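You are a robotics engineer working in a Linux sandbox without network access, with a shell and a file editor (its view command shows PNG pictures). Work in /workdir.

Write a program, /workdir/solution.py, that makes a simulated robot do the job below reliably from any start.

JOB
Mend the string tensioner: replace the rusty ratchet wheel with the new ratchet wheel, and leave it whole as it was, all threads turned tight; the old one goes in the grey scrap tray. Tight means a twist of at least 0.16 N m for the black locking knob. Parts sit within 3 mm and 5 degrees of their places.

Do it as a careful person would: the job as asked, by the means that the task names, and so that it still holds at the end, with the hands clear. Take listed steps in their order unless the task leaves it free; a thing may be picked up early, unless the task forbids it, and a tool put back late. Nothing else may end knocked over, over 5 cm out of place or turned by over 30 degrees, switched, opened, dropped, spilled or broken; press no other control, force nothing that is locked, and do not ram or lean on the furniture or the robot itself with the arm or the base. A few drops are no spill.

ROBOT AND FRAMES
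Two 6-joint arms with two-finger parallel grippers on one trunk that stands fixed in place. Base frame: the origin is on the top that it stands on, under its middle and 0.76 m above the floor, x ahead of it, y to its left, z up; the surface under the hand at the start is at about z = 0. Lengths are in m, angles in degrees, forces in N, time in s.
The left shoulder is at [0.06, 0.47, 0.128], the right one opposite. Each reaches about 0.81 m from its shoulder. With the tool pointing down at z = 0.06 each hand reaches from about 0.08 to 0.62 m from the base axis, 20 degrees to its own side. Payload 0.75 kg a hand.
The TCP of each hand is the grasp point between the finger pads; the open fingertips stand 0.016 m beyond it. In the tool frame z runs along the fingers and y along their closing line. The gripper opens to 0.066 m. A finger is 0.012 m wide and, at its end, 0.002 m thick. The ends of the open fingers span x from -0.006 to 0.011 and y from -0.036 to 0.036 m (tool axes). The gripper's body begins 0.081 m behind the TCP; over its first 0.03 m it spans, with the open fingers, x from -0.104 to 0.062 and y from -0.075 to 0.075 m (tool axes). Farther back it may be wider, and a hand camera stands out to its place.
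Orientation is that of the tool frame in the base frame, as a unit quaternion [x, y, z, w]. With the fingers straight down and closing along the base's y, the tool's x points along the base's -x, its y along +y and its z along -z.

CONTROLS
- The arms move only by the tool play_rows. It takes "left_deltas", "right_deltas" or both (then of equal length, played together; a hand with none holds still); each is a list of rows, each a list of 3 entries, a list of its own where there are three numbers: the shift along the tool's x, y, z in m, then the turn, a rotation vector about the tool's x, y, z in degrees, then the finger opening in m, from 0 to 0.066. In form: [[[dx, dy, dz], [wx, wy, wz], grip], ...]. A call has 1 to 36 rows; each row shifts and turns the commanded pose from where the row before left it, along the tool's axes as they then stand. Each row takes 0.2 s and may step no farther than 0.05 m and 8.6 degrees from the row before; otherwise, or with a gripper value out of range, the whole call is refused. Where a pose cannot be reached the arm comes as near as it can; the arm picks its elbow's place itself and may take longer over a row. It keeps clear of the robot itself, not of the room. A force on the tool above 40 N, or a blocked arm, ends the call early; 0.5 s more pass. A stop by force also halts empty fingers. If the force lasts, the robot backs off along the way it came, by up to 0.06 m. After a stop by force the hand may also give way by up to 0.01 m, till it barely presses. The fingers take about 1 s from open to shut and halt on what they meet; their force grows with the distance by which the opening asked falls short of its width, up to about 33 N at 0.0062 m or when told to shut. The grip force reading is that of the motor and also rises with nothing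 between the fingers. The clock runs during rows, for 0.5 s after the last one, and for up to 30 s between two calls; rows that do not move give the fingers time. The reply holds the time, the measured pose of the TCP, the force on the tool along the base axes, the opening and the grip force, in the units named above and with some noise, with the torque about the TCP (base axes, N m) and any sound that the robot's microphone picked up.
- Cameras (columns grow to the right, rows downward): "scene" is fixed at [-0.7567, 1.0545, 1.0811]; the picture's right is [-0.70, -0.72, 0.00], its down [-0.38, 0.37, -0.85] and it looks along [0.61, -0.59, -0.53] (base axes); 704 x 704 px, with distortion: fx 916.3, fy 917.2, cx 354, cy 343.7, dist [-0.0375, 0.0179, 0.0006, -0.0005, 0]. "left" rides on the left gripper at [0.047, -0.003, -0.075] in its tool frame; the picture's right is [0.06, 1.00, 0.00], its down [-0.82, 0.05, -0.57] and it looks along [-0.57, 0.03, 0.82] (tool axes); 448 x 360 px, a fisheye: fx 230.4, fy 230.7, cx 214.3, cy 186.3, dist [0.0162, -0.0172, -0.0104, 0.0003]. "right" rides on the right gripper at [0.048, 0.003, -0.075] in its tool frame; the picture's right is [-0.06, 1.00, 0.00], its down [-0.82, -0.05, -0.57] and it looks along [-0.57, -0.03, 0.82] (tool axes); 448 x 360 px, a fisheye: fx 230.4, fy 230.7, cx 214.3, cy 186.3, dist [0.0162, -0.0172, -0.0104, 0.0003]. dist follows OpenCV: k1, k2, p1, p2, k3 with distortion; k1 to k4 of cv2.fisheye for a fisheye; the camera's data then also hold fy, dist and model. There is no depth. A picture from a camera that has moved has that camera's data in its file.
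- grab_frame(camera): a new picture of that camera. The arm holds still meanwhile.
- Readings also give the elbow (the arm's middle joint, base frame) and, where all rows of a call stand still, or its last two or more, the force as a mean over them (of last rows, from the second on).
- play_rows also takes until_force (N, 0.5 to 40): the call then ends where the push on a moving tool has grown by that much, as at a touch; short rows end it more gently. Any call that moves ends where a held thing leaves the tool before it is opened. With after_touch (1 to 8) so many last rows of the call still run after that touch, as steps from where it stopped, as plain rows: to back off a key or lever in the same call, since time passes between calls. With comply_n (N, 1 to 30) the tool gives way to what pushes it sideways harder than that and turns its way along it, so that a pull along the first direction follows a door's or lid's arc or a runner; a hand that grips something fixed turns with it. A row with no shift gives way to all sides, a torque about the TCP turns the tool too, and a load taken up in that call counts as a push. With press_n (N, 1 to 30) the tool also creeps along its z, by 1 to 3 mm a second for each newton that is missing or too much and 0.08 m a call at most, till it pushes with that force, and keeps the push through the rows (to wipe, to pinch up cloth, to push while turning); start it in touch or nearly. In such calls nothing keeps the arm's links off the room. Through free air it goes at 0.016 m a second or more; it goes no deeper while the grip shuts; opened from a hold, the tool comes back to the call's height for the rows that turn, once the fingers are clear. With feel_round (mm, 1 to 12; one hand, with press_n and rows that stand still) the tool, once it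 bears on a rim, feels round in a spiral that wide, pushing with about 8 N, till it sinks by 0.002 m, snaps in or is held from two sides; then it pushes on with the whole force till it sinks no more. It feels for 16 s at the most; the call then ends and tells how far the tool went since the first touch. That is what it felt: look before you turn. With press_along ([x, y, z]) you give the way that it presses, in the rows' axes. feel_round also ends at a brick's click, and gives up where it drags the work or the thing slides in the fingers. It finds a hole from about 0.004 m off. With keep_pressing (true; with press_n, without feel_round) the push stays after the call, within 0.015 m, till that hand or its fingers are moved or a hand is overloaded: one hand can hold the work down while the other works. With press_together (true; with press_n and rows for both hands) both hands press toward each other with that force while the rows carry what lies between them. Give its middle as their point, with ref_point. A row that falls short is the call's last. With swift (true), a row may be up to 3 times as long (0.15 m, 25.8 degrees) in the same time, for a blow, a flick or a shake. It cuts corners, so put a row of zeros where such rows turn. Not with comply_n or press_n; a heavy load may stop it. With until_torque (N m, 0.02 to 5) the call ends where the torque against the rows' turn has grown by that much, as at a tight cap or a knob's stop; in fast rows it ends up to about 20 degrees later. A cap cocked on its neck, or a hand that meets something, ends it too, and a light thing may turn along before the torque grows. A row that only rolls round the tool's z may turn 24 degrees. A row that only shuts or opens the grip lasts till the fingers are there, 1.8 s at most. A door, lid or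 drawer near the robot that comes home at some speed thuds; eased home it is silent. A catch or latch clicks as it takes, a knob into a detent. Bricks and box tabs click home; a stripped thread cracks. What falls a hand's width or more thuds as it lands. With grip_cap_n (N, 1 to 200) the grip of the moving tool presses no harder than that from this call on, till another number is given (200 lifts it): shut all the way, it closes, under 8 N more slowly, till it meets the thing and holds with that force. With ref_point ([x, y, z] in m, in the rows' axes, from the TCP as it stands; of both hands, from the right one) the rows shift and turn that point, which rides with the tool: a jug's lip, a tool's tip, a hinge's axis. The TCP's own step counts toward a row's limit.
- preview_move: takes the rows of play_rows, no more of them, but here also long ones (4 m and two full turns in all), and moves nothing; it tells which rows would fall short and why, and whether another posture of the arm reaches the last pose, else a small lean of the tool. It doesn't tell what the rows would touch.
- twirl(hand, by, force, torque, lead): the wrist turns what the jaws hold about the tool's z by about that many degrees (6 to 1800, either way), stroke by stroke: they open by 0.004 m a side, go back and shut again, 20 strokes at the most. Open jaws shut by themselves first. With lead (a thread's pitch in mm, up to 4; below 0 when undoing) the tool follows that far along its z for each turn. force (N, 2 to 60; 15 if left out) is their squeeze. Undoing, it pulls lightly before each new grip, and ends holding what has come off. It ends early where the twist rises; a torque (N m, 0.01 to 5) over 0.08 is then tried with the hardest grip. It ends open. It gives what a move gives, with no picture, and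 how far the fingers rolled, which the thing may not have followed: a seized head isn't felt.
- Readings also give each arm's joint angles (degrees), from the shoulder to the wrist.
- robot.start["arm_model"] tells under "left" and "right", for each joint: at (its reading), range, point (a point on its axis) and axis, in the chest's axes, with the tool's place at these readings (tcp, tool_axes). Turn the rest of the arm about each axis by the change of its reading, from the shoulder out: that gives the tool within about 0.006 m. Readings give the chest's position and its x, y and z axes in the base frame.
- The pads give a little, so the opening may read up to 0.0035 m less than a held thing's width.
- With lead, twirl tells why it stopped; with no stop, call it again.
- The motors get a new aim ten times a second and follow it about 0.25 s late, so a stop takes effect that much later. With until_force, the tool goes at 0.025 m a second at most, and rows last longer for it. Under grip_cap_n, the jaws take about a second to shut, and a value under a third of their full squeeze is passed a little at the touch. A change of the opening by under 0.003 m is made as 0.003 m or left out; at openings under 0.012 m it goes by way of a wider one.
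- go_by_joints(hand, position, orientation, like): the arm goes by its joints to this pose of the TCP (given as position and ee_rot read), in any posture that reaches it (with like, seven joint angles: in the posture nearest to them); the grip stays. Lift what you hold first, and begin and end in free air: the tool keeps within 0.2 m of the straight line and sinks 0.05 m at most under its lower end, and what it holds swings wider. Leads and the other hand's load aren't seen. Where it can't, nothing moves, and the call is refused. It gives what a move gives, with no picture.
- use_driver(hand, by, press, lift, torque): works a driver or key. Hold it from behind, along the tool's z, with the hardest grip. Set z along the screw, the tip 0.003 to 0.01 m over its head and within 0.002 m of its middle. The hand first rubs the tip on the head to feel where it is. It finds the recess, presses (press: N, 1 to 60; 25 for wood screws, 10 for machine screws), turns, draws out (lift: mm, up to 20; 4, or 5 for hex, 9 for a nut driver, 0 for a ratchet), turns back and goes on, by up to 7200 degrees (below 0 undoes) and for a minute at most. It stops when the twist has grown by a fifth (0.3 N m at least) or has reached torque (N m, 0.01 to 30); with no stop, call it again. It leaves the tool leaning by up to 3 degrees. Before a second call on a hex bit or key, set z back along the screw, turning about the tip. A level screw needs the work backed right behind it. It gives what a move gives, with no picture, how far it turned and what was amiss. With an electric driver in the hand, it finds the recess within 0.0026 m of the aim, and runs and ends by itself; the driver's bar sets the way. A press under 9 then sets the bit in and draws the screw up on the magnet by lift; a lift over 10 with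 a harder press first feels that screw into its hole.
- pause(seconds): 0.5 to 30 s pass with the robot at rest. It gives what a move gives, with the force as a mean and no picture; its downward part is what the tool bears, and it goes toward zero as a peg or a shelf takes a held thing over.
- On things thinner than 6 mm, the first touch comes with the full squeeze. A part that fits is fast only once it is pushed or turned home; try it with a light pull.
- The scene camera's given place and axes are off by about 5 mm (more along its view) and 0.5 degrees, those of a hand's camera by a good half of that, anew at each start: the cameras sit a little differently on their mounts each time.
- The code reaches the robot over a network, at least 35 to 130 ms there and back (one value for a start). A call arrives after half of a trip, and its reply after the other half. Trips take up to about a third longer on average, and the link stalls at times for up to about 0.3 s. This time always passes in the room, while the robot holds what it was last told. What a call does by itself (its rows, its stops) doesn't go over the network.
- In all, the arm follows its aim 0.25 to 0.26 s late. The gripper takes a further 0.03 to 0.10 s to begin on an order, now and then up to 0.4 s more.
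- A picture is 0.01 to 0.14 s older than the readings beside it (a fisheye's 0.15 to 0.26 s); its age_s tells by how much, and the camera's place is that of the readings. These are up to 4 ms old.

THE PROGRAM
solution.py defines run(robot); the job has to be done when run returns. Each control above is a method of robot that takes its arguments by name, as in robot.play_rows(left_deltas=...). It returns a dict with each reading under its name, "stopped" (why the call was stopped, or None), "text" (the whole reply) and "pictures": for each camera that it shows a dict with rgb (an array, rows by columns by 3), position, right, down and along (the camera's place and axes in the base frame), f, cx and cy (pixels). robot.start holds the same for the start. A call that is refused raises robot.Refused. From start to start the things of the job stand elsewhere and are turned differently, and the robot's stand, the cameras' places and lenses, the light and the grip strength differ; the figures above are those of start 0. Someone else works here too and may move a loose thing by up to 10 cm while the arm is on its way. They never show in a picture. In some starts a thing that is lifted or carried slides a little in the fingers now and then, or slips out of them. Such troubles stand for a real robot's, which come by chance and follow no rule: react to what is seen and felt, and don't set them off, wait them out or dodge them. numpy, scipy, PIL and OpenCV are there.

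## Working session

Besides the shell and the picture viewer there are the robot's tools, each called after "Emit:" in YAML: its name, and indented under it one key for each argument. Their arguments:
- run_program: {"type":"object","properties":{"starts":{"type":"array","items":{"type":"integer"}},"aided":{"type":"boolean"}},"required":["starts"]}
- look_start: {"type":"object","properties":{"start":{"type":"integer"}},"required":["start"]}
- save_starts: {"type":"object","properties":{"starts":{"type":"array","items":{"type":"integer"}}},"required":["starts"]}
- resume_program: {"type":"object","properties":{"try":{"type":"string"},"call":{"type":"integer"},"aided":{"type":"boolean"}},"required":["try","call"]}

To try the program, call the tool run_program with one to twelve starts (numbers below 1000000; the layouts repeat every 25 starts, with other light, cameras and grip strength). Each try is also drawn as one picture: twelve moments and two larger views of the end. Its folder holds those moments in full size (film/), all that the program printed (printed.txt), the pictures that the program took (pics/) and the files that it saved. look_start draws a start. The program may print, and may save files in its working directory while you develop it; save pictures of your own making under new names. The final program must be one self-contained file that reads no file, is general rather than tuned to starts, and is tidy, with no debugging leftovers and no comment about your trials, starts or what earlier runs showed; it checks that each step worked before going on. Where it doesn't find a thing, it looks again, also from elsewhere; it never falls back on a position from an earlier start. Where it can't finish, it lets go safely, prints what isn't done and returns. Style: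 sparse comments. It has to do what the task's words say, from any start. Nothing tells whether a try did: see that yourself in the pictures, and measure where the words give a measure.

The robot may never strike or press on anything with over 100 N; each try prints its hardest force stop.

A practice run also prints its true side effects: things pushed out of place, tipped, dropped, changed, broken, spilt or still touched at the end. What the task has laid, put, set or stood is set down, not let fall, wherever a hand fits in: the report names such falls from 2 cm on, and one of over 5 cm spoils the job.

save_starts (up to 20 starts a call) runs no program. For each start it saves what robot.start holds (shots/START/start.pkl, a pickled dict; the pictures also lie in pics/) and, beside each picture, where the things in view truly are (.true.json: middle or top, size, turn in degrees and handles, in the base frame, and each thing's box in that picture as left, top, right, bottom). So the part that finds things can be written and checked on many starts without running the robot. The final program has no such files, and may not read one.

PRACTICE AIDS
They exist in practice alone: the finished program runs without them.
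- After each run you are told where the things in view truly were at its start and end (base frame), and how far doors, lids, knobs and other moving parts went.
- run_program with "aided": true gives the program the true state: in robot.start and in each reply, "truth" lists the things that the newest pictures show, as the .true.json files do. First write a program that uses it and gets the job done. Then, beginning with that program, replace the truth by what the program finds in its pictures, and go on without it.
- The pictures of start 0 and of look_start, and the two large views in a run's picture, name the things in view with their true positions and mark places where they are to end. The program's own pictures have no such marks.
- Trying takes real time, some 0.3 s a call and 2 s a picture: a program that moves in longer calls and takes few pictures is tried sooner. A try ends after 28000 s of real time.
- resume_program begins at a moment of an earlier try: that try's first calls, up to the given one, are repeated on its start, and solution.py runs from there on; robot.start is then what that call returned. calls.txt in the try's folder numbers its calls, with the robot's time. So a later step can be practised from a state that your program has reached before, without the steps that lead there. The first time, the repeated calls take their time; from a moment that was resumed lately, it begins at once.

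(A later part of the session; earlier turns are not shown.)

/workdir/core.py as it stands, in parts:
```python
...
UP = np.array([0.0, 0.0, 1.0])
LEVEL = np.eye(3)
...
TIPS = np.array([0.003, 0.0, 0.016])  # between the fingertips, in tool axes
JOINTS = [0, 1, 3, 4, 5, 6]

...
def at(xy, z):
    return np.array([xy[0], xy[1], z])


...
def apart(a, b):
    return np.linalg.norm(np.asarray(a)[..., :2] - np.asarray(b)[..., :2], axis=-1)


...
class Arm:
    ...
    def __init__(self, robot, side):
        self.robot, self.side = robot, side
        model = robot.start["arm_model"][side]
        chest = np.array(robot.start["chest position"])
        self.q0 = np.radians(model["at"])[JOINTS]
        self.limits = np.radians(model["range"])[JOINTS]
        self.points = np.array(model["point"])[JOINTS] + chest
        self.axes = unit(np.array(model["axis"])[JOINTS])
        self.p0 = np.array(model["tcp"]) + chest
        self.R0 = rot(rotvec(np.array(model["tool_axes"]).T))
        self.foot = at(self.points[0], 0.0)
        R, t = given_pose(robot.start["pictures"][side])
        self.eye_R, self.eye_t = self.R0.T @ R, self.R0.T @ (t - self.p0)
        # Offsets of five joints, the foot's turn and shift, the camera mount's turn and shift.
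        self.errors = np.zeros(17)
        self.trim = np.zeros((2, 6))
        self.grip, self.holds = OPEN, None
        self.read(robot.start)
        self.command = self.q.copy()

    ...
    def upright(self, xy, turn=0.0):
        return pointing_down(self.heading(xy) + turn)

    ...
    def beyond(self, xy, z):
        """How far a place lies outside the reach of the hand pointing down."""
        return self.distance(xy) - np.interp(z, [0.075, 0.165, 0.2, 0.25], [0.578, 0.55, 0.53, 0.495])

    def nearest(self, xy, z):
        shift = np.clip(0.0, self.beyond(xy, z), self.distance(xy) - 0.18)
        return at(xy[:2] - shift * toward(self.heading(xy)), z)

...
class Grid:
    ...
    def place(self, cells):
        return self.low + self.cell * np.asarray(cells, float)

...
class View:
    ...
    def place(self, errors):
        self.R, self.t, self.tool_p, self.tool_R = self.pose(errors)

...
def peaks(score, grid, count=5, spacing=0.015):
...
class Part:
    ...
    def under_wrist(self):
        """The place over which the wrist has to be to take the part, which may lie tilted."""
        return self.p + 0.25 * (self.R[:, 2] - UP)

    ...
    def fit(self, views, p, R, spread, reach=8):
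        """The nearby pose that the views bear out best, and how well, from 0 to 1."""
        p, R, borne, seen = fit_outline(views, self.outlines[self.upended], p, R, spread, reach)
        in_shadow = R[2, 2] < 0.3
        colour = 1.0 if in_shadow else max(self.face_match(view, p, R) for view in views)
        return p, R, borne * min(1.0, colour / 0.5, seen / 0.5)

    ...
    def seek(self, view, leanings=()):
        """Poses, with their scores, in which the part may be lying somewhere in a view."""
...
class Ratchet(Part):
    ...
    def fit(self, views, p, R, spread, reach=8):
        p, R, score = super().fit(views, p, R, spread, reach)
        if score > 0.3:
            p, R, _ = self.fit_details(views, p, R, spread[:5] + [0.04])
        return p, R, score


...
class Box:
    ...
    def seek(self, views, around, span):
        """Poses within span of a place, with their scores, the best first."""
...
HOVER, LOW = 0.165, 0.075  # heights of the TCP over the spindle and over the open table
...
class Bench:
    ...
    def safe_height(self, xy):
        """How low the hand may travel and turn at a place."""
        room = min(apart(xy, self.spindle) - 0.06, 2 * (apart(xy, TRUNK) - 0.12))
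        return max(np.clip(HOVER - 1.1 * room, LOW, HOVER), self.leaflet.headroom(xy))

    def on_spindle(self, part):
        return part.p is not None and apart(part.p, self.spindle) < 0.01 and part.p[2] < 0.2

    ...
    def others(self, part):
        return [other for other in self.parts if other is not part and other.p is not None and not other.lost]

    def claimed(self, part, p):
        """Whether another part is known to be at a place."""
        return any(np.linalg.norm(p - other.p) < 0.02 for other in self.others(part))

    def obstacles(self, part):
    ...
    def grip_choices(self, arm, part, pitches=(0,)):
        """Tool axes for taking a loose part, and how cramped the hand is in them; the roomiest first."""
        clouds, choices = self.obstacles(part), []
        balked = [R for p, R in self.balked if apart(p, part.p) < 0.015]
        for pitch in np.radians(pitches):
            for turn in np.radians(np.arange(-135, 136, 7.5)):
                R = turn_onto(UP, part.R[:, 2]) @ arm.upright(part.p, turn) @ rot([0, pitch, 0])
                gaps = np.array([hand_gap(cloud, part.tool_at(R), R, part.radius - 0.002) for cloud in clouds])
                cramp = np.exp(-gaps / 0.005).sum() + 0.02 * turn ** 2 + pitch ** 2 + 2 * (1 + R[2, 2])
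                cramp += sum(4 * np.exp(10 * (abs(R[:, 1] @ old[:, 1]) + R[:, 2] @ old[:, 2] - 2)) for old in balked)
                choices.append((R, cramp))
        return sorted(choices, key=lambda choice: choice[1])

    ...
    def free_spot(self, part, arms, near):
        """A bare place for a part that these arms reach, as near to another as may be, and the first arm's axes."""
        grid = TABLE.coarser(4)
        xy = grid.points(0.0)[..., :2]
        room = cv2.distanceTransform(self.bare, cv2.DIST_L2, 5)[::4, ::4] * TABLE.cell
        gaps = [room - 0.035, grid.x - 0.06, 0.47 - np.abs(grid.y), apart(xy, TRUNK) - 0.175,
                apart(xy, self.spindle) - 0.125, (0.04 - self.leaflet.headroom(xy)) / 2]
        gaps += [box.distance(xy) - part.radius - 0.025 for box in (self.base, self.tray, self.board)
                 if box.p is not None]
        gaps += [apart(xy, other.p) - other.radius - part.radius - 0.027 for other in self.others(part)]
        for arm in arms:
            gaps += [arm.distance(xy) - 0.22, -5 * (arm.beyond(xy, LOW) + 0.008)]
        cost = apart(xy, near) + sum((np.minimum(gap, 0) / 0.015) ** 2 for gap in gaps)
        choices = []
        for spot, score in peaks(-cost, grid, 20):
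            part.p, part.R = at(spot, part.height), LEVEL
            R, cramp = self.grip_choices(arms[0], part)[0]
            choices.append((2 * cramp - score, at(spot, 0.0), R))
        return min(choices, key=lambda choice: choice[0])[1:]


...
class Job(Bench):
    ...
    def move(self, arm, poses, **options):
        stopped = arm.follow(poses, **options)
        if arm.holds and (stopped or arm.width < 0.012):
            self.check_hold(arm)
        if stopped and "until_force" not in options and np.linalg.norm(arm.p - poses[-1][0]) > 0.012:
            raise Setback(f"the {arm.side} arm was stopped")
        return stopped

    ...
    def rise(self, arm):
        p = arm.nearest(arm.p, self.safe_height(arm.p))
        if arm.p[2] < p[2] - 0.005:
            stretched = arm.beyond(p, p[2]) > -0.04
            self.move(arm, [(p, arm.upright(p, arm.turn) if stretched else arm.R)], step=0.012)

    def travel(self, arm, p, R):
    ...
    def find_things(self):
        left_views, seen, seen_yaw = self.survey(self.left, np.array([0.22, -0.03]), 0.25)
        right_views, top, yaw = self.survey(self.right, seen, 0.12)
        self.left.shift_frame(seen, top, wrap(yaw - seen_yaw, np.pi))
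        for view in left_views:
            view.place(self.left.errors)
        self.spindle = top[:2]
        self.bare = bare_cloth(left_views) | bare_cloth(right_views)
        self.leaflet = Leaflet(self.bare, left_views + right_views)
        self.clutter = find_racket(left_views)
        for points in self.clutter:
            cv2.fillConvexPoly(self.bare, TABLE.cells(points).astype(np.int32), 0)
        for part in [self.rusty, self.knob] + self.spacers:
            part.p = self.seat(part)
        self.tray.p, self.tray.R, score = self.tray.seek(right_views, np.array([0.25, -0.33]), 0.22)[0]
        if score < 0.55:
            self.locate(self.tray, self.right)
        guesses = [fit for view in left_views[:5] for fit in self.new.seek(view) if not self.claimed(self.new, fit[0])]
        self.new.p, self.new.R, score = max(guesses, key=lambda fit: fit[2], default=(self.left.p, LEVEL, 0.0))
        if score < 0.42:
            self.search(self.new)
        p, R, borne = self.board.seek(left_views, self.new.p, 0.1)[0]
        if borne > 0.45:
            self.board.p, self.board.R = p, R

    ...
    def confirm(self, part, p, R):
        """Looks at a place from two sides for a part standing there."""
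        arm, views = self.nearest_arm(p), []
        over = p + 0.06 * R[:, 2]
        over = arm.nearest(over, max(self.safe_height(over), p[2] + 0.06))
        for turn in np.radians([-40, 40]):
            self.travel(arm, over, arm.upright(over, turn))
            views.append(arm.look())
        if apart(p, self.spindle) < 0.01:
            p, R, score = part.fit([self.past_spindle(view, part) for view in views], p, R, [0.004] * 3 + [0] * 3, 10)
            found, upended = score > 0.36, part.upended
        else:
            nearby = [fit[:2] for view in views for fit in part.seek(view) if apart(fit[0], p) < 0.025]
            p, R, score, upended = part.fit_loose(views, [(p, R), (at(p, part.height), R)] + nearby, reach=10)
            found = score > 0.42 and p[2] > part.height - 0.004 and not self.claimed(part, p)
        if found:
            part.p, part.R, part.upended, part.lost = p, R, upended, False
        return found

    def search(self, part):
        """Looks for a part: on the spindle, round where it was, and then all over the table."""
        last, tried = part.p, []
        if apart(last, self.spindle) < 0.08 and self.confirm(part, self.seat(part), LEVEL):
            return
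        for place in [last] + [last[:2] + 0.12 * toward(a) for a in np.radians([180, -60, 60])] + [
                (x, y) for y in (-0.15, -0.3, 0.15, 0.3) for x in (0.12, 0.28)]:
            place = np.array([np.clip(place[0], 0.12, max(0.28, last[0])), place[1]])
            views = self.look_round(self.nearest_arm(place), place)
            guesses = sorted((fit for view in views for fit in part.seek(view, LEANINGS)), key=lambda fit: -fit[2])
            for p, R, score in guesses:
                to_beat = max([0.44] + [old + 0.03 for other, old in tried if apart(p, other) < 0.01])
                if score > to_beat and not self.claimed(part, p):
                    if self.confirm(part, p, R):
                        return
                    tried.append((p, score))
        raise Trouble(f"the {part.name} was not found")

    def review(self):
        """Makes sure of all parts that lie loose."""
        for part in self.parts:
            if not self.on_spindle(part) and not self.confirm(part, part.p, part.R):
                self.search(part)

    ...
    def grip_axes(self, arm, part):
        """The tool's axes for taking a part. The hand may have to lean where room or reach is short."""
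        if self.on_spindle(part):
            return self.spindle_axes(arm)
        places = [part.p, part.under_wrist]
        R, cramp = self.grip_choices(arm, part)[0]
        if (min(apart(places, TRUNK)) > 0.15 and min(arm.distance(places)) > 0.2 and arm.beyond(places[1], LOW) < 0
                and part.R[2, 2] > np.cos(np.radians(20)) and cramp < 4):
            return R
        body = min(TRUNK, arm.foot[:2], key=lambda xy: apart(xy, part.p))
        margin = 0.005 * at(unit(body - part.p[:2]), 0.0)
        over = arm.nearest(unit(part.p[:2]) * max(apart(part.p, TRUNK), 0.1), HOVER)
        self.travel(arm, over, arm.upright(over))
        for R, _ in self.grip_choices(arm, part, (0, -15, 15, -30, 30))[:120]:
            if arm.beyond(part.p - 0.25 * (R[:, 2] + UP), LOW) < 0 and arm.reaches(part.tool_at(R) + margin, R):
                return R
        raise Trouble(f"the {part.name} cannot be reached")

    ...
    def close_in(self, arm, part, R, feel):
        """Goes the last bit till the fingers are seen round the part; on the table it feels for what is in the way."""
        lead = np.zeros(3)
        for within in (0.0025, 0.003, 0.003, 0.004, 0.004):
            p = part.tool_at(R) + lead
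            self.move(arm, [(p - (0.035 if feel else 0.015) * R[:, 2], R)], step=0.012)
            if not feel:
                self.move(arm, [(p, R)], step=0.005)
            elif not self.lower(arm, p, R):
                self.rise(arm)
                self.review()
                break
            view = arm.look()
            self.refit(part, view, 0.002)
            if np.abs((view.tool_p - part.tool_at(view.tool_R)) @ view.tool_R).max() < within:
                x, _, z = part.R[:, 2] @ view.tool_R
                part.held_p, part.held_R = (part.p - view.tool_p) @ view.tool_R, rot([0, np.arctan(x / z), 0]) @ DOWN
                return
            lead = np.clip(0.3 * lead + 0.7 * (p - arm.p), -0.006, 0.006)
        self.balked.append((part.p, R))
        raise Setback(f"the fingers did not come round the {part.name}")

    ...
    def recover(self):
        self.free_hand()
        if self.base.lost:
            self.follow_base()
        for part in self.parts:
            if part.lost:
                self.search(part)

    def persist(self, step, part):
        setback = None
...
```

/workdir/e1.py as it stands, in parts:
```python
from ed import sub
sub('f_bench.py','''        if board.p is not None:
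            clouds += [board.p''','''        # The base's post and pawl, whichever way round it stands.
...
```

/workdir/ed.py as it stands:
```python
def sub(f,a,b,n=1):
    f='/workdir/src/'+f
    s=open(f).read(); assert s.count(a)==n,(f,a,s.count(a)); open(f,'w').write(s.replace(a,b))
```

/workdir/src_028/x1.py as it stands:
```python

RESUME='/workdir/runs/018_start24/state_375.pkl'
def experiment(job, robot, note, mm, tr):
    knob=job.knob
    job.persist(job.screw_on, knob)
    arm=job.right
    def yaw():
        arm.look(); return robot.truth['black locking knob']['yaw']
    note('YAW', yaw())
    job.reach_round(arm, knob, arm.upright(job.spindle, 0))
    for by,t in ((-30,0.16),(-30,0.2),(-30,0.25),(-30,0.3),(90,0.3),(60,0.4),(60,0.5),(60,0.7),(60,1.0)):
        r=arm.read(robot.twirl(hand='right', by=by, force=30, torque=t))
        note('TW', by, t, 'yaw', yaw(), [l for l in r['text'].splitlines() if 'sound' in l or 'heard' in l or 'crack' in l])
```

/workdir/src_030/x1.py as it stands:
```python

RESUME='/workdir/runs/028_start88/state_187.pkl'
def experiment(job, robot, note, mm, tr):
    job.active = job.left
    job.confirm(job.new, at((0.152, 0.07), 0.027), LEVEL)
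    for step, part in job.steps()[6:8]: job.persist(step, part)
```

View /workdir/v/a.png

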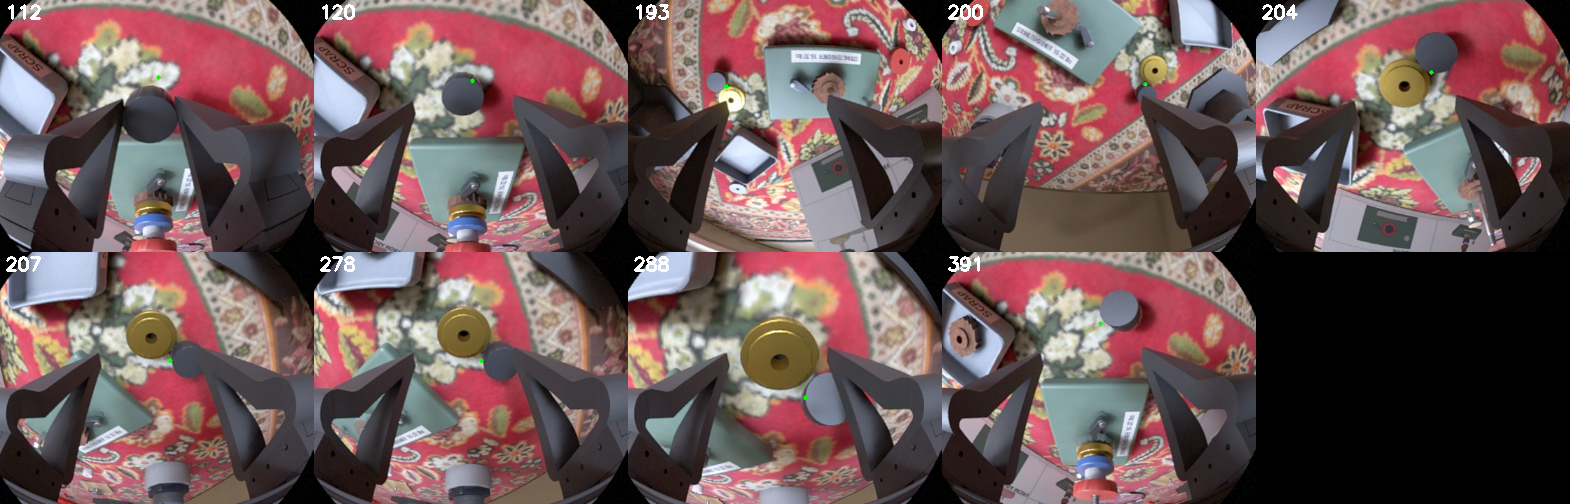

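```bash
cd /workdir && cat runs/02[2-8]_*/notes.txt runs/040_*/notes.txt | grep -E '!! (check_hold|refit|move|in_hand) the' | sed -E 's/.*!! (\w+) the (\w+).*/\1 \2/' | sort | uniq -c; ls -d runs/02[2-8]_* runs/040_* | wc -l; python3 - <<'EOF'
from ed import sub
sub('g_job.py','''        p = arm.nearest(arm.p, self.safe_height(arm.p))
        if arm.p[2] < p[2] - 0.005:
            stretched = arm.beyond(p, p[2]) > -0.04
            self.move(arm, [(p, arm.upright(p, arm.turn) if stretched else arm.R)], step=0.012)
''','''        p = arm.nearest(arm.p, max(arm.p[2], self.safe_height(arm.p)))
        stretched = max(arm.beyond([p, p - WRIST * arm.R[:, 2]], p[2])) > -0.04
        if stretched or arm.p[2] < p[2] - 0.005:
            self.move(arm, [(p, arm.upright(p, arm.turn) if stretched else arm.R)], step=0.012)
''')
sub('g_job.py','arm.beyond(part.p - 0.25 * (R[:, 2] + UP), LOW)','arm.beyond(part.p - WRIST * R[:, 2], LOW)')
sub('e_things.py','self.p + 0.25 * (self.R[:, 2] - UP)','self.p + WRIST * (self.R[:, 2] - UP)')
sub('a_arm.py','''JOINTS = [''','''WRIST = 0.25  # how far behind the TCP the wrist bends
JOINTS = [''')
sub('a_arm.py','''        self.limits = np.radians(model["range"])[JOINTS]
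''','')
sub('f_bench.py','''                cramp += sum(4 * np.exp(''','''                cramp += 200 * max(0.0, arm.beyond(part.p - WRIST * R[:, 2], LOW))
                cramp += sum(4 * np.exp(''')
sub('f_bench.py','''        choices = []
        for spot, score in peaks(-cost, grid, 20):
            part.p, part.R = at(spot, part.height), LEVEL
            R, cramp = self.grip_choices(arms[0], part)[0]
''','''        choices, pitch = [], np.round(np.degrees(np.arcsin(part.held_R[0, 2])), -1)
        for spot, score in peaks(-cost, grid, 20):
            part.p, part.R = at(spot, part.height), LEVEL
            R, cramp = self.grip_choices(arms[0], part, [pitch])[0]
''')
sub('f_bench.py','''    def claimed(self, part, p):
        """Whether another part is known to be at a place."""
        return any(np.linalg.norm(p - other.p) < 0.02 for other in self.others(part))
''','''    def claimed(self, part, p, views):
        """Whether another part was left at a place, and the views still show it there."""
        return any(self.on_spindle(other) or other.fit(views, other.p, other.R, [0.004] * 3 + [0.1, 0.1, 0])[2] > 0.33
                   for other in self.others(part) if np.linalg.norm(p - other.p) < 0.02)
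''')
sub('g_job.py','''        guesses = [fit for view in left_views[:5] for fit in self.new.seek(view) if not self.claimed(self.new, fit[0])]
''','''        guesses = [fit for view in left_views[:5] for fit in self.new.seek(view) if apart(fit[0], self.spindle) > 0.05]
''')
sub('g_job.py','not self.claimed(part, p)\n','not self.claimed(part, p, views)\n')
sub('g_job.py','not self.claimed(part, p):','not self.claimed(part, p, views):')
sub('g_job.py','''    def review(self):
        """Makes sure of all parts that lie loose."""
        for part in self.parts:
''','''    def review(self, parts):
        """Makes sure of those parts that lie loose."""
        for part in parts:
''')
sub('g_job.py','self.review()','self.review(self.parts)',2)
sub('g_job.py','''            if part.lost:
                self.search(part)
''','''            if part.lost:
                self.search(part)
                self.review([other for other in self.others(part) if apart(other.p, part.p) < 0.065])
''')
EOF
grep -n limits src/*.py; ./mk.sh tj; awk 'length>120{print FILENAME": "FNR": "length}' core.py; cat src/x1.py; ls runs/040_start1037/state* runs/040_start109/state*
```

```text
      5 check_hold blue
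      4 check_hold brass
      4 check_hold new
      2 check_hold rusty
      7 move right
      2 refit black
      2 refit blue
      9 refit brass
     10 refit new
      3 refit red
      1 refit rusty
      3 refit white
81

RESUME='/workdir/runs/028_start37/state_189.pkl'
def experiment(job, robot, note, mm, tr):
    for part in (job.spacers[1], job.new, job.spacers[0]):
        job.turn_over(part)
        robot.grab_frame(camera='scene')
        note('FLIPPED', part.name, tr(part))
        job.confirm(part, part.p, part.R)
runs/040_start1037/state_040.pkl
runs/040_start1037/state_099.pkl
runs/040_start1037/state_116.pkl
runs/040_start1037/state_133.pkl
runs/040_start1037/state_150.pkl
runs/040_start1037/state_169.pkl
runs/040_start1037/state_188.pkl
runs/040_start1037/state_244.pkl
runs/040_start1037/state_281.pkl
runs/040_start1037/state_304.pkl
runs/040_start1037/state_331.pkl
runs/040_start1037/state_358.pkl
runs/040_start1037/state_429.pkl
runs/040_start1037/state_435.pkl
runs/040_start109/state_040.pkl
runs/040_start109/state_089.pkl
runs/040_start109/state_108.pkl
runs/040_start109/state_130.pkl
runs/040_start109/state_147.pkl
runs/040_start109/state_164.pkl
runs/040_start109/state_181.pkl
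runs/040_start109/state_225.pkl
runs/040_start109/state_248.pkl
runs/040_start109/state_267.pkl
runs/040_start109/state_291.pkl
runs/040_start109/state_317.pkl
runs/040_start109/state_425.pkl
runs/040_start109/state_431.pkl
```

```bash
cd /workdir; ls; wc -l src/*.py; cat mk.sh; cat x1.py; ls runs | tail -30
```

```text
an1.py
an10.py
an11.py
an12.py
an13.py
an14.py
an15.py
an16.py
an17.py
an18.py
an19.py
an2.py
an20.py
an21.py
an22.py
an23.py
an24.py
an25.py
an26.py
an27.py
an28.py
an29.py
an3.py
an30.py
an31.py
an32.py
an33.py
an34.py
an35.py
an36.py
an37.py
an38.py
an39.py
an4.py
an40.py
an41.py
an42.py
an43.py
an44.py
an45.py
an46.py
an47.py
an47l.py
an48.py
an49.py
an5.py
an50.py
an51.py
an52.py
an53.py
an54.py
an55.py
an56.py
an57.py
an58.py
an59.py
an6.py
an60.py
an61.py
an62.py
an63.py
an64.py
an65.py
an66.py
an67.py
an68.py
an69.py
an7.py
an70.py
an71.py
an72.py
an73.py
an74.py
an8.py
an9.py
brief.sh
calls.py
core.py
e1.py
ed.py
kin.py
mk.sh
off.py
pics
pr.py
replay.py
runs
sheet.py
shots
solution.py
src
src_017
src_024
src_026
src_028
src_030
src_035
src_038
src_041
start0
v
vis0.py
wl.py
   263 src/a_arm.py
   111 src/b_view.py
   147 src/c_edges.py
    92 src/d_calibrate.py
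   248 src/e_things.py
   122 src/f_bench.py
   652 src/g_job.py
    28 src/t1.py
    22 src/t2.py
    41 src/t3.py
    32 src/t4.py
    49 src/t5.py
    17 src/t6.py
    26 src/t7.py
    20 src/t8.py
    18 src/t9.py
    28 src/tf.py
   100 src/tj.py
     8 src/x1.py
    28 src/z_dev.py
  2052 total
#!/bin/bash
cd /workdir; cat src/[a-h]_*.py $(for t in "$@"; do echo src/$t.py; done) src/z_dev.py > solution.py; cat src/[a-h]_*.py > core.py; python3 -c "import solution"
039_start102
039_start103
039_start104
039_start105
039_start106
039_start107
039_start108
039_start109
039_start110
039_start111
040_start101
040_start1020
040_start1021
040_start1022
040_start1023
040_start1024
040_start1037
040_start109
041_start112
041_start113
041_start114
041_start115
041_start116
041_start117
041_start118
041_start119
041_start120
041_start121
041_start122
041_start123cat: x1.py: No such file or directory
```

```bash
cd /workdir; diff <(cat src_041/[a-h]_*.py) <(cat src/[a-h]_*.py); cat tj.py; cat tf.py
```

```text
14a15
> WRIST = 0.25  # how far behind the TCP the wrist bends
77d77
<         self.limits = np.radians(model["range"])[JOINTS]
646c646
<         return self.p + 0.25 * (self.R[:, 2] - UP)
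---
>         return self.p + WRIST * (self.R[:, 2] - UP)
926,928c926,929
<     def claimed(self, part, p):
<         """Whether another part is known to be at a place."""
<         return any(np.linalg.norm(p - other.p) < 0.02 for other in self.others(part))
---
>     def claimed(self, part, p, views):
>         """Whether another part was left at a place, and the views still show it there."""
>         return any(self.on_spindle(other) or other.fit(views, other.p, other.R, [0.004] * 3 + [0.1, 0.1, 0])[2] > 0.33
>                    for other in self.others(part) if np.linalg.norm(p - other.p) < 0.02)
954a956
>                 cramp += 200 * max(0.0, arm.beyond(part.p - WRIST * R[:, 2], LOW))
976c978
<         choices = []
---
>         choices, pitch = [], np.round(np.degrees(np.arcsin(part.held_R[0, 2])), -1)
979c981
<             R, cramp = self.grip_choices(arms[0], part)[0]
---
>             R, cramp = self.grip_choices(arms[0], part, [pitch])[0]
1047,1049c1049,1051
<         p = arm.nearest(arm.p, self.safe_height(arm.p))
<         if arm.p[2] < p[2] - 0.005:
<             stretched = arm.beyond(p, p[2]) > -0.04
---
>         p = arm.nearest(arm.p, max(arm.p[2], self.safe_height(arm.p)))
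>         stretched = max(arm.beyond([p, p - WRIST * arm.R[:, 2]], p[2])) > -0.04
>         if stretched or arm.p[2] < p[2] - 0.005:
1145c1147
<         guesses = [fit for view in left_views[:5] for fit in self.new.seek(view) if not self.claimed(self.new, fit[0])]
---
>         guesses = [fit for view in left_views[:5] for fit in self.new.seek(view) if apart(fit[0], self.spindle) > 0.05]
1220c1222
<             found = score > 0.42 and p[2] > part.height - 0.004 and not self.claimed(part, p)
---
>             found = score > 0.42 and p[2] > part.height - 0.004 and not self.claimed(part, p, views)
1237c1239
<                 if score > to_beat and not self.claimed(part, p):
---
>                 if score > to_beat and not self.claimed(part, p, views):
1243,1245c1245,1247
<     def review(self):
<         """Makes sure of all parts that lie loose."""
<         for part in self.parts:
---
>     def review(self, parts):
>         """Makes sure of those parts that lie loose."""
>         for part in parts:
1300c1302
<             if arm.beyond(part.p - 0.25 * (R[:, 2] + UP), LOW) < 0 and arm.reaches(part.tool_at(R) + margin, R):
---
>             if arm.beyond(part.p - WRIST * R[:, 2], LOW) < 0 and arm.reaches(part.tool_at(R) + margin, R):
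1327c1329
<                 self.review()
---
>                 self.review(self.parts)
1377c1379
<                 return self.review() if attempt else None
---
>                 return self.review(self.parts) if attempt else None
1437a1440
>                 self.review([other for other in self.others(part) if apart(other.p, part.p) < 0.065])cat: tj.py: No such file or directory
cat: tf.py: No such file or directory
```

```bash
cd /workdir; cat src/tj.py src/tf.py src/x1.py src/z_dev.py
```

```text
NOTES = []
RESUME = None
NULL = False
PROBE = True
LIMIT = 5
def test(robot):
    if RESUME: S = pickle.load(open(RESUME, 'rb')); robot.start = S['start']
    job = Job(robot); robot.job = job
    def note(*a):
        line = '%3d %5.0f ' % (robot.n, robot.t) + ' '.join(str(x) for x in a); NOTES.append(line)
        open('notes.txt', 'a').write(line + '\n')
    def mm(v): return '[' + ' '.join('%.1f' % (x * 1000) for x in v) + ']'
    def deg(v): return '[' + ' '.join('%.1f' % np.degrees(x) for x in v) + ']'
    def tr(part):
        x = robot.truth.get(part.name)
        return '' if not x else 'T%s t%s' % (mm(x['centre']), x['tilt'])
    last = {}
    fit = Part.fit
    def spy_fit(s, *a, **k):
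        r = fit(s, *a, **k); last['q'] = max(r[2], last.get('q', 0) if last.get('n') == robot.n else 0); last['n'] = robot.n; return r
    Part.fit = spy_fit
    def after(cls, name, say):
        f = getattr(cls, name)
        def g(*a, **k):
            try: r = f(*a, **k)
            except Trouble as e:
                if last.get('e') is not e: note('!!', name, str(e), 'q %.2f' % last.get('q', 0))
                last['e'] = e; raise
            t = say(r, *a)
            if t: note(name, t)
            return r
        setattr(cls, name, g)
    after(Job, 'survey', lambda r, j, arm, *a: '%s %s %s yaw %.1f base %s q %.2f %s' % (arm.side, '', mm(r[1]), np.degrees(r[2]), mm(j.base.p), last['q'], deg(arm.errors[:5])))
    after(Job, 'find_things', lambda r, j: 'tray %s new %s %s board %s racket %s' % (mm(j.tray.p), mm(j.new.p), tr(j.new), j.board.p is not None and mm(j.board.p), len(j.clutter)))
    after(Job, 'refit', lambda r, j, part, *a: '%s %s tilt %s moved %.1f q %.2f %s' % (part.name[:9], mm(part.p), deg(part.R[:2, 2]), r * 1000, last['q'], tr(part)))
    after(Job, 'in_hand', lambda r, j, arm: '%s %s held %s tilt %s w %.1f F %s q %.2f %s' % (arm.holds.name[:9], mm(arm.holds.p), mm(arm.holds.held_p - arm.holds.grip), deg(arm.holds.held_R[:2, 2]), arm.width * 1000, np.round(arm.force), last['q'], tr(arm.holds)))
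    after(Job, 'lower', lambda r, j, arm, p, R: '%s off %s F %s' % (r, mm(arm.p - p), np.round(arm.force)))
    after(Arm, 'aim', lambda r, arm, p, R: 'off %s' % mm(arm.p - p))
    after(Arm, 'send', lambda r, arm, *a: r and '%s %s F %s' % (r[8:18] + r[32:60], mm(arm.p), np.round(arm.force)))
    after(Arm, 'roll', lambda r, arm, a: a * (-1 if job.new.p is not None and job.on_spindle(job.new) else 1) > 0 and '%s F %s Tz %s q6 %.0f' % (mm(arm.p), np.round(arm.force), arm.reply[arm.side + '_ft_torque'][2], np.degrees(arm.q[5])))
    def dump(k):
        pickle.dump(dict(k=k, errors={a.side: a.errors for a in job.arms}, trim={a.side: a.trim for a in job.arms}, start=robot.start, spindle=job.spindle, bare=job.bare, leaflet=job.leaflet.__dict__,
            active=job.active and job.active.side, clutter=job.clutter, things=[(x.p, x.R) for x in job.parts + (job.base, job.tray, job.board)]), open('state_%03d.pkl' % robot.n, 'wb'))
    def stepped(r, j, step, part):
        k = j.steps().index((step, part)) + 1; dump(k)
        if k == 6 and NULL: j.confirm(copy.copy(j.new), j.seat(j.new), LEVEL)
        return '===== %d %s %s' % (k, part.name, tr(part))
    after(Job, 'persist', stepped)
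    srch = Job.search
    def limited(j, part):
        last['s'] = last.get('s', 0) + 1
        if last['s'] > LIMIT: raise Trouble('dev limit')
        return srch(j, part)
    Job.search = limited
    after(Job, 'find_things', lambda r, j: dump(0))
    after(Job, 'search', lambda r, j, part: '%s %s %s' % (part.name, mm(part.p), tr(part)))
    after(Job, 'confirm', lambda r, j, part, p, R: '%s %s %s q %.2f %s%s' % (part.name[:9], mm(p), r, last['q'], tr(part), ' UPENDED' * part.upended))
    after(Job, 'locate', lambda r, j, box, *a: '%s %s %s' % (box.name, mm(box.p), tr(box)))
    after(Job, 'reach_round', lambda r, j, arm, part, *a: '%s %s pitch %.0f' % (arm.side, mm(part.held_p - part.grip), np.degrees(part.held_R[0, 2])))
    after(Arm, 'sync', lambda r, arm, *a: '')
    after(Job, 'recover', lambda r, j: 'ok')
    after(Job, 'check_hold', lambda r, j, arm: '')
    after(Job, 'move', lambda r, j, *a: '')
    for nm in ('turn_over', 'close_in', 'enter', 'mount', 'screw_on', 'unscrew', 'check_base', 'grip_axes', 'bring'): after(Job, nm, lambda *a: '')
    tw = robot.twirl
    def twirl(**k):
        r = tw(**k); note('twirl', r['stopped'], r['text'].split('chest axes')[1][55:].strip().replace('\n', ' ')); return r
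    robot.twirl = twirl
    if 'faults' in globals(): faults(job, robot, note, mm)
    try:
        if RESUME:
            robot.n = int(RESUME[-7:-4]); now = robot.pause(seconds=0.5)
            for a in job.arms: a.errors, a.trim = S['errors'][a.side], S['trim'][a.side]; a.read(now); a.sync()
            job.spindle, job.bare, job.active = S['spindle'], S['bare'], S['active'] and getattr(job, S['active'])
            job.leaflet = Leaflet.__new__(Leaflet); job.leaflet.__dict__ = S['leaflet']
            job.clutter = S.get('clutter', [])
            for x, (p, R) in zip(job.parts + (job.base, job.tray, job.board), S['things']): x.p, x.R = p, R
            if 'experiment' in globals(): return experiment(job, robot, note, mm, tr)
            for step, part in job.steps()[S['k']:]: job.persist(step, part)
            job.retire(job.active)
        else: job.run()
        print('done')
        if PROBE:
            pickle.dump({n: x for n, x in robot.truth.items()}, open('truth_done.pkl', 'wb'))
            arm = job.nearest_arm(job.spindle); knob = job.knob
            job.reach_round(arm, knob, arm.upright(job.spindle, 0.0))
            def yaw():
                arm.look(); return robot.truth['black locking knob']['yaw']
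            y0 = yaw(); out = []
            for t in (0.17, 0.21, 0.25, 0.30):
                arm.set_grip(0.0, grip_cap_n=200)
                st = arm.roll(arm.turn + np.radians(25), pace=1.5, until_torque=t) or ''
                arm.set_grip(0.046); arm.roll(0.0)
                out.append('%.2f:%s:%s' % (t, 'T' if 'torque' in st else '-', round(yaw() - y0, 1)))
            note('PROBE', *out)
            arm.set_grip(OPEN); job.rise(arm); job.retire(arm)
    finally:
        robot.grab_frame(camera='scene')
        pickle.dump({n: x for n, x in robot.truth.items()}, open('truth.pkl', 'wb'))

PROBE = False
LIMIT = 14
def faults(job, robot, note, mm):
    rng = np.random.default_rng(int(abs(robot.start['left_position'][0]) * 1e5) + 7)
    st = dict(left=None, done=set())
    take = Job.take
    def take2(j, arm, part):
        key = (part.name, j.on_spindle(part))
        st['left'] = None
        if part.name.split()[0] in ('rusty', 'new', 'brass', 'blue') and key not in st['done'] and rng.random() < 0.7:
            st['done'].add(key); st['left'] = rng.uniform(0.09, 0.22) if key[1] else rng.uniform(0.03, 0.25)
        return take(j, arm, part)
    Job.take = take2
    play = robot.play_rows
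    def play_rows(**k):
        arm = job.active
        if not (arm and arm.holds and st['left'] is not None) or 'until_force' in k: return play(**k)
        key = arm.side + '_deltas'; rows = k[key]
        for i, row in enumerate(rows):
            st['left'] -= np.linalg.norm(row[0])
            if st['left'] < 0:
                st['left'] = None; still = [0, 0, 0]
                r = play(**{key: rows[:i] + [[x[0], x[1], 0.058] for x in rows[i:i + 3]] + [[still, still, 0.058]] * 2})
                r = dict(play(**{key: [[still, still, 0.0]] * 2})); r['stopped'] = 'xxxxxxxxINJECTED  '
                return r
        return play(**k)
    robot.play_rows = play_rows

RESUME='/workdir/runs/028_start37/state_189.pkl'
def experiment(job, robot, note, mm, tr):
    for part in (job.spacers[1], job.new, job.spacers[0]):
        job.turn_over(part)
        robot.grab_frame(camera='scene')
        note('FLIPPED', part.name, tr(part))
        job.confirm(part, part.p, part.R)


import pickle, time, traceback
np.set_printoptions(precision=2, suppress=True, linewidth=200)
class Spy:
    def __init__(s, robot):
        s._r = robot; s.log = []; s.start = robot.start; s.Refused = robot.Refused; s.n = 0; s.t = 0; s.truth = {}
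        s.note(robot.start)
    def note(s, r):
        for x in r.get('truth', []) or []: s.truth[x['name']] = x
    def __getattr__(s, name):
        f = getattr(s._r, name)
        def g(**k):
            try: r = f(**k)
            except s.Refused as e:
                open('notes.txt', 'a').write('!! REFUSED %s %s\n' % (name, str(e)[:150])); raise
            s.n += 1; s.t = r.get('time', s.t)
            s.log.append((name, k, r)); s.note(r)
            return r
        return g
def run(robot):
    spy = Spy(robot)
    try:
        test(spy)
    except Exception:
        t = traceback.format_exc(); open("trace.txt", "w").write(t); print(t.splitlines()[-1], [l.split()[-1] for l in t.splitlines() if "File" in l and l.split()[-1] != "g"])
    finally:
        pickle.dump((robot.start, spy.log), open('log.pkl', 'wb'))
```

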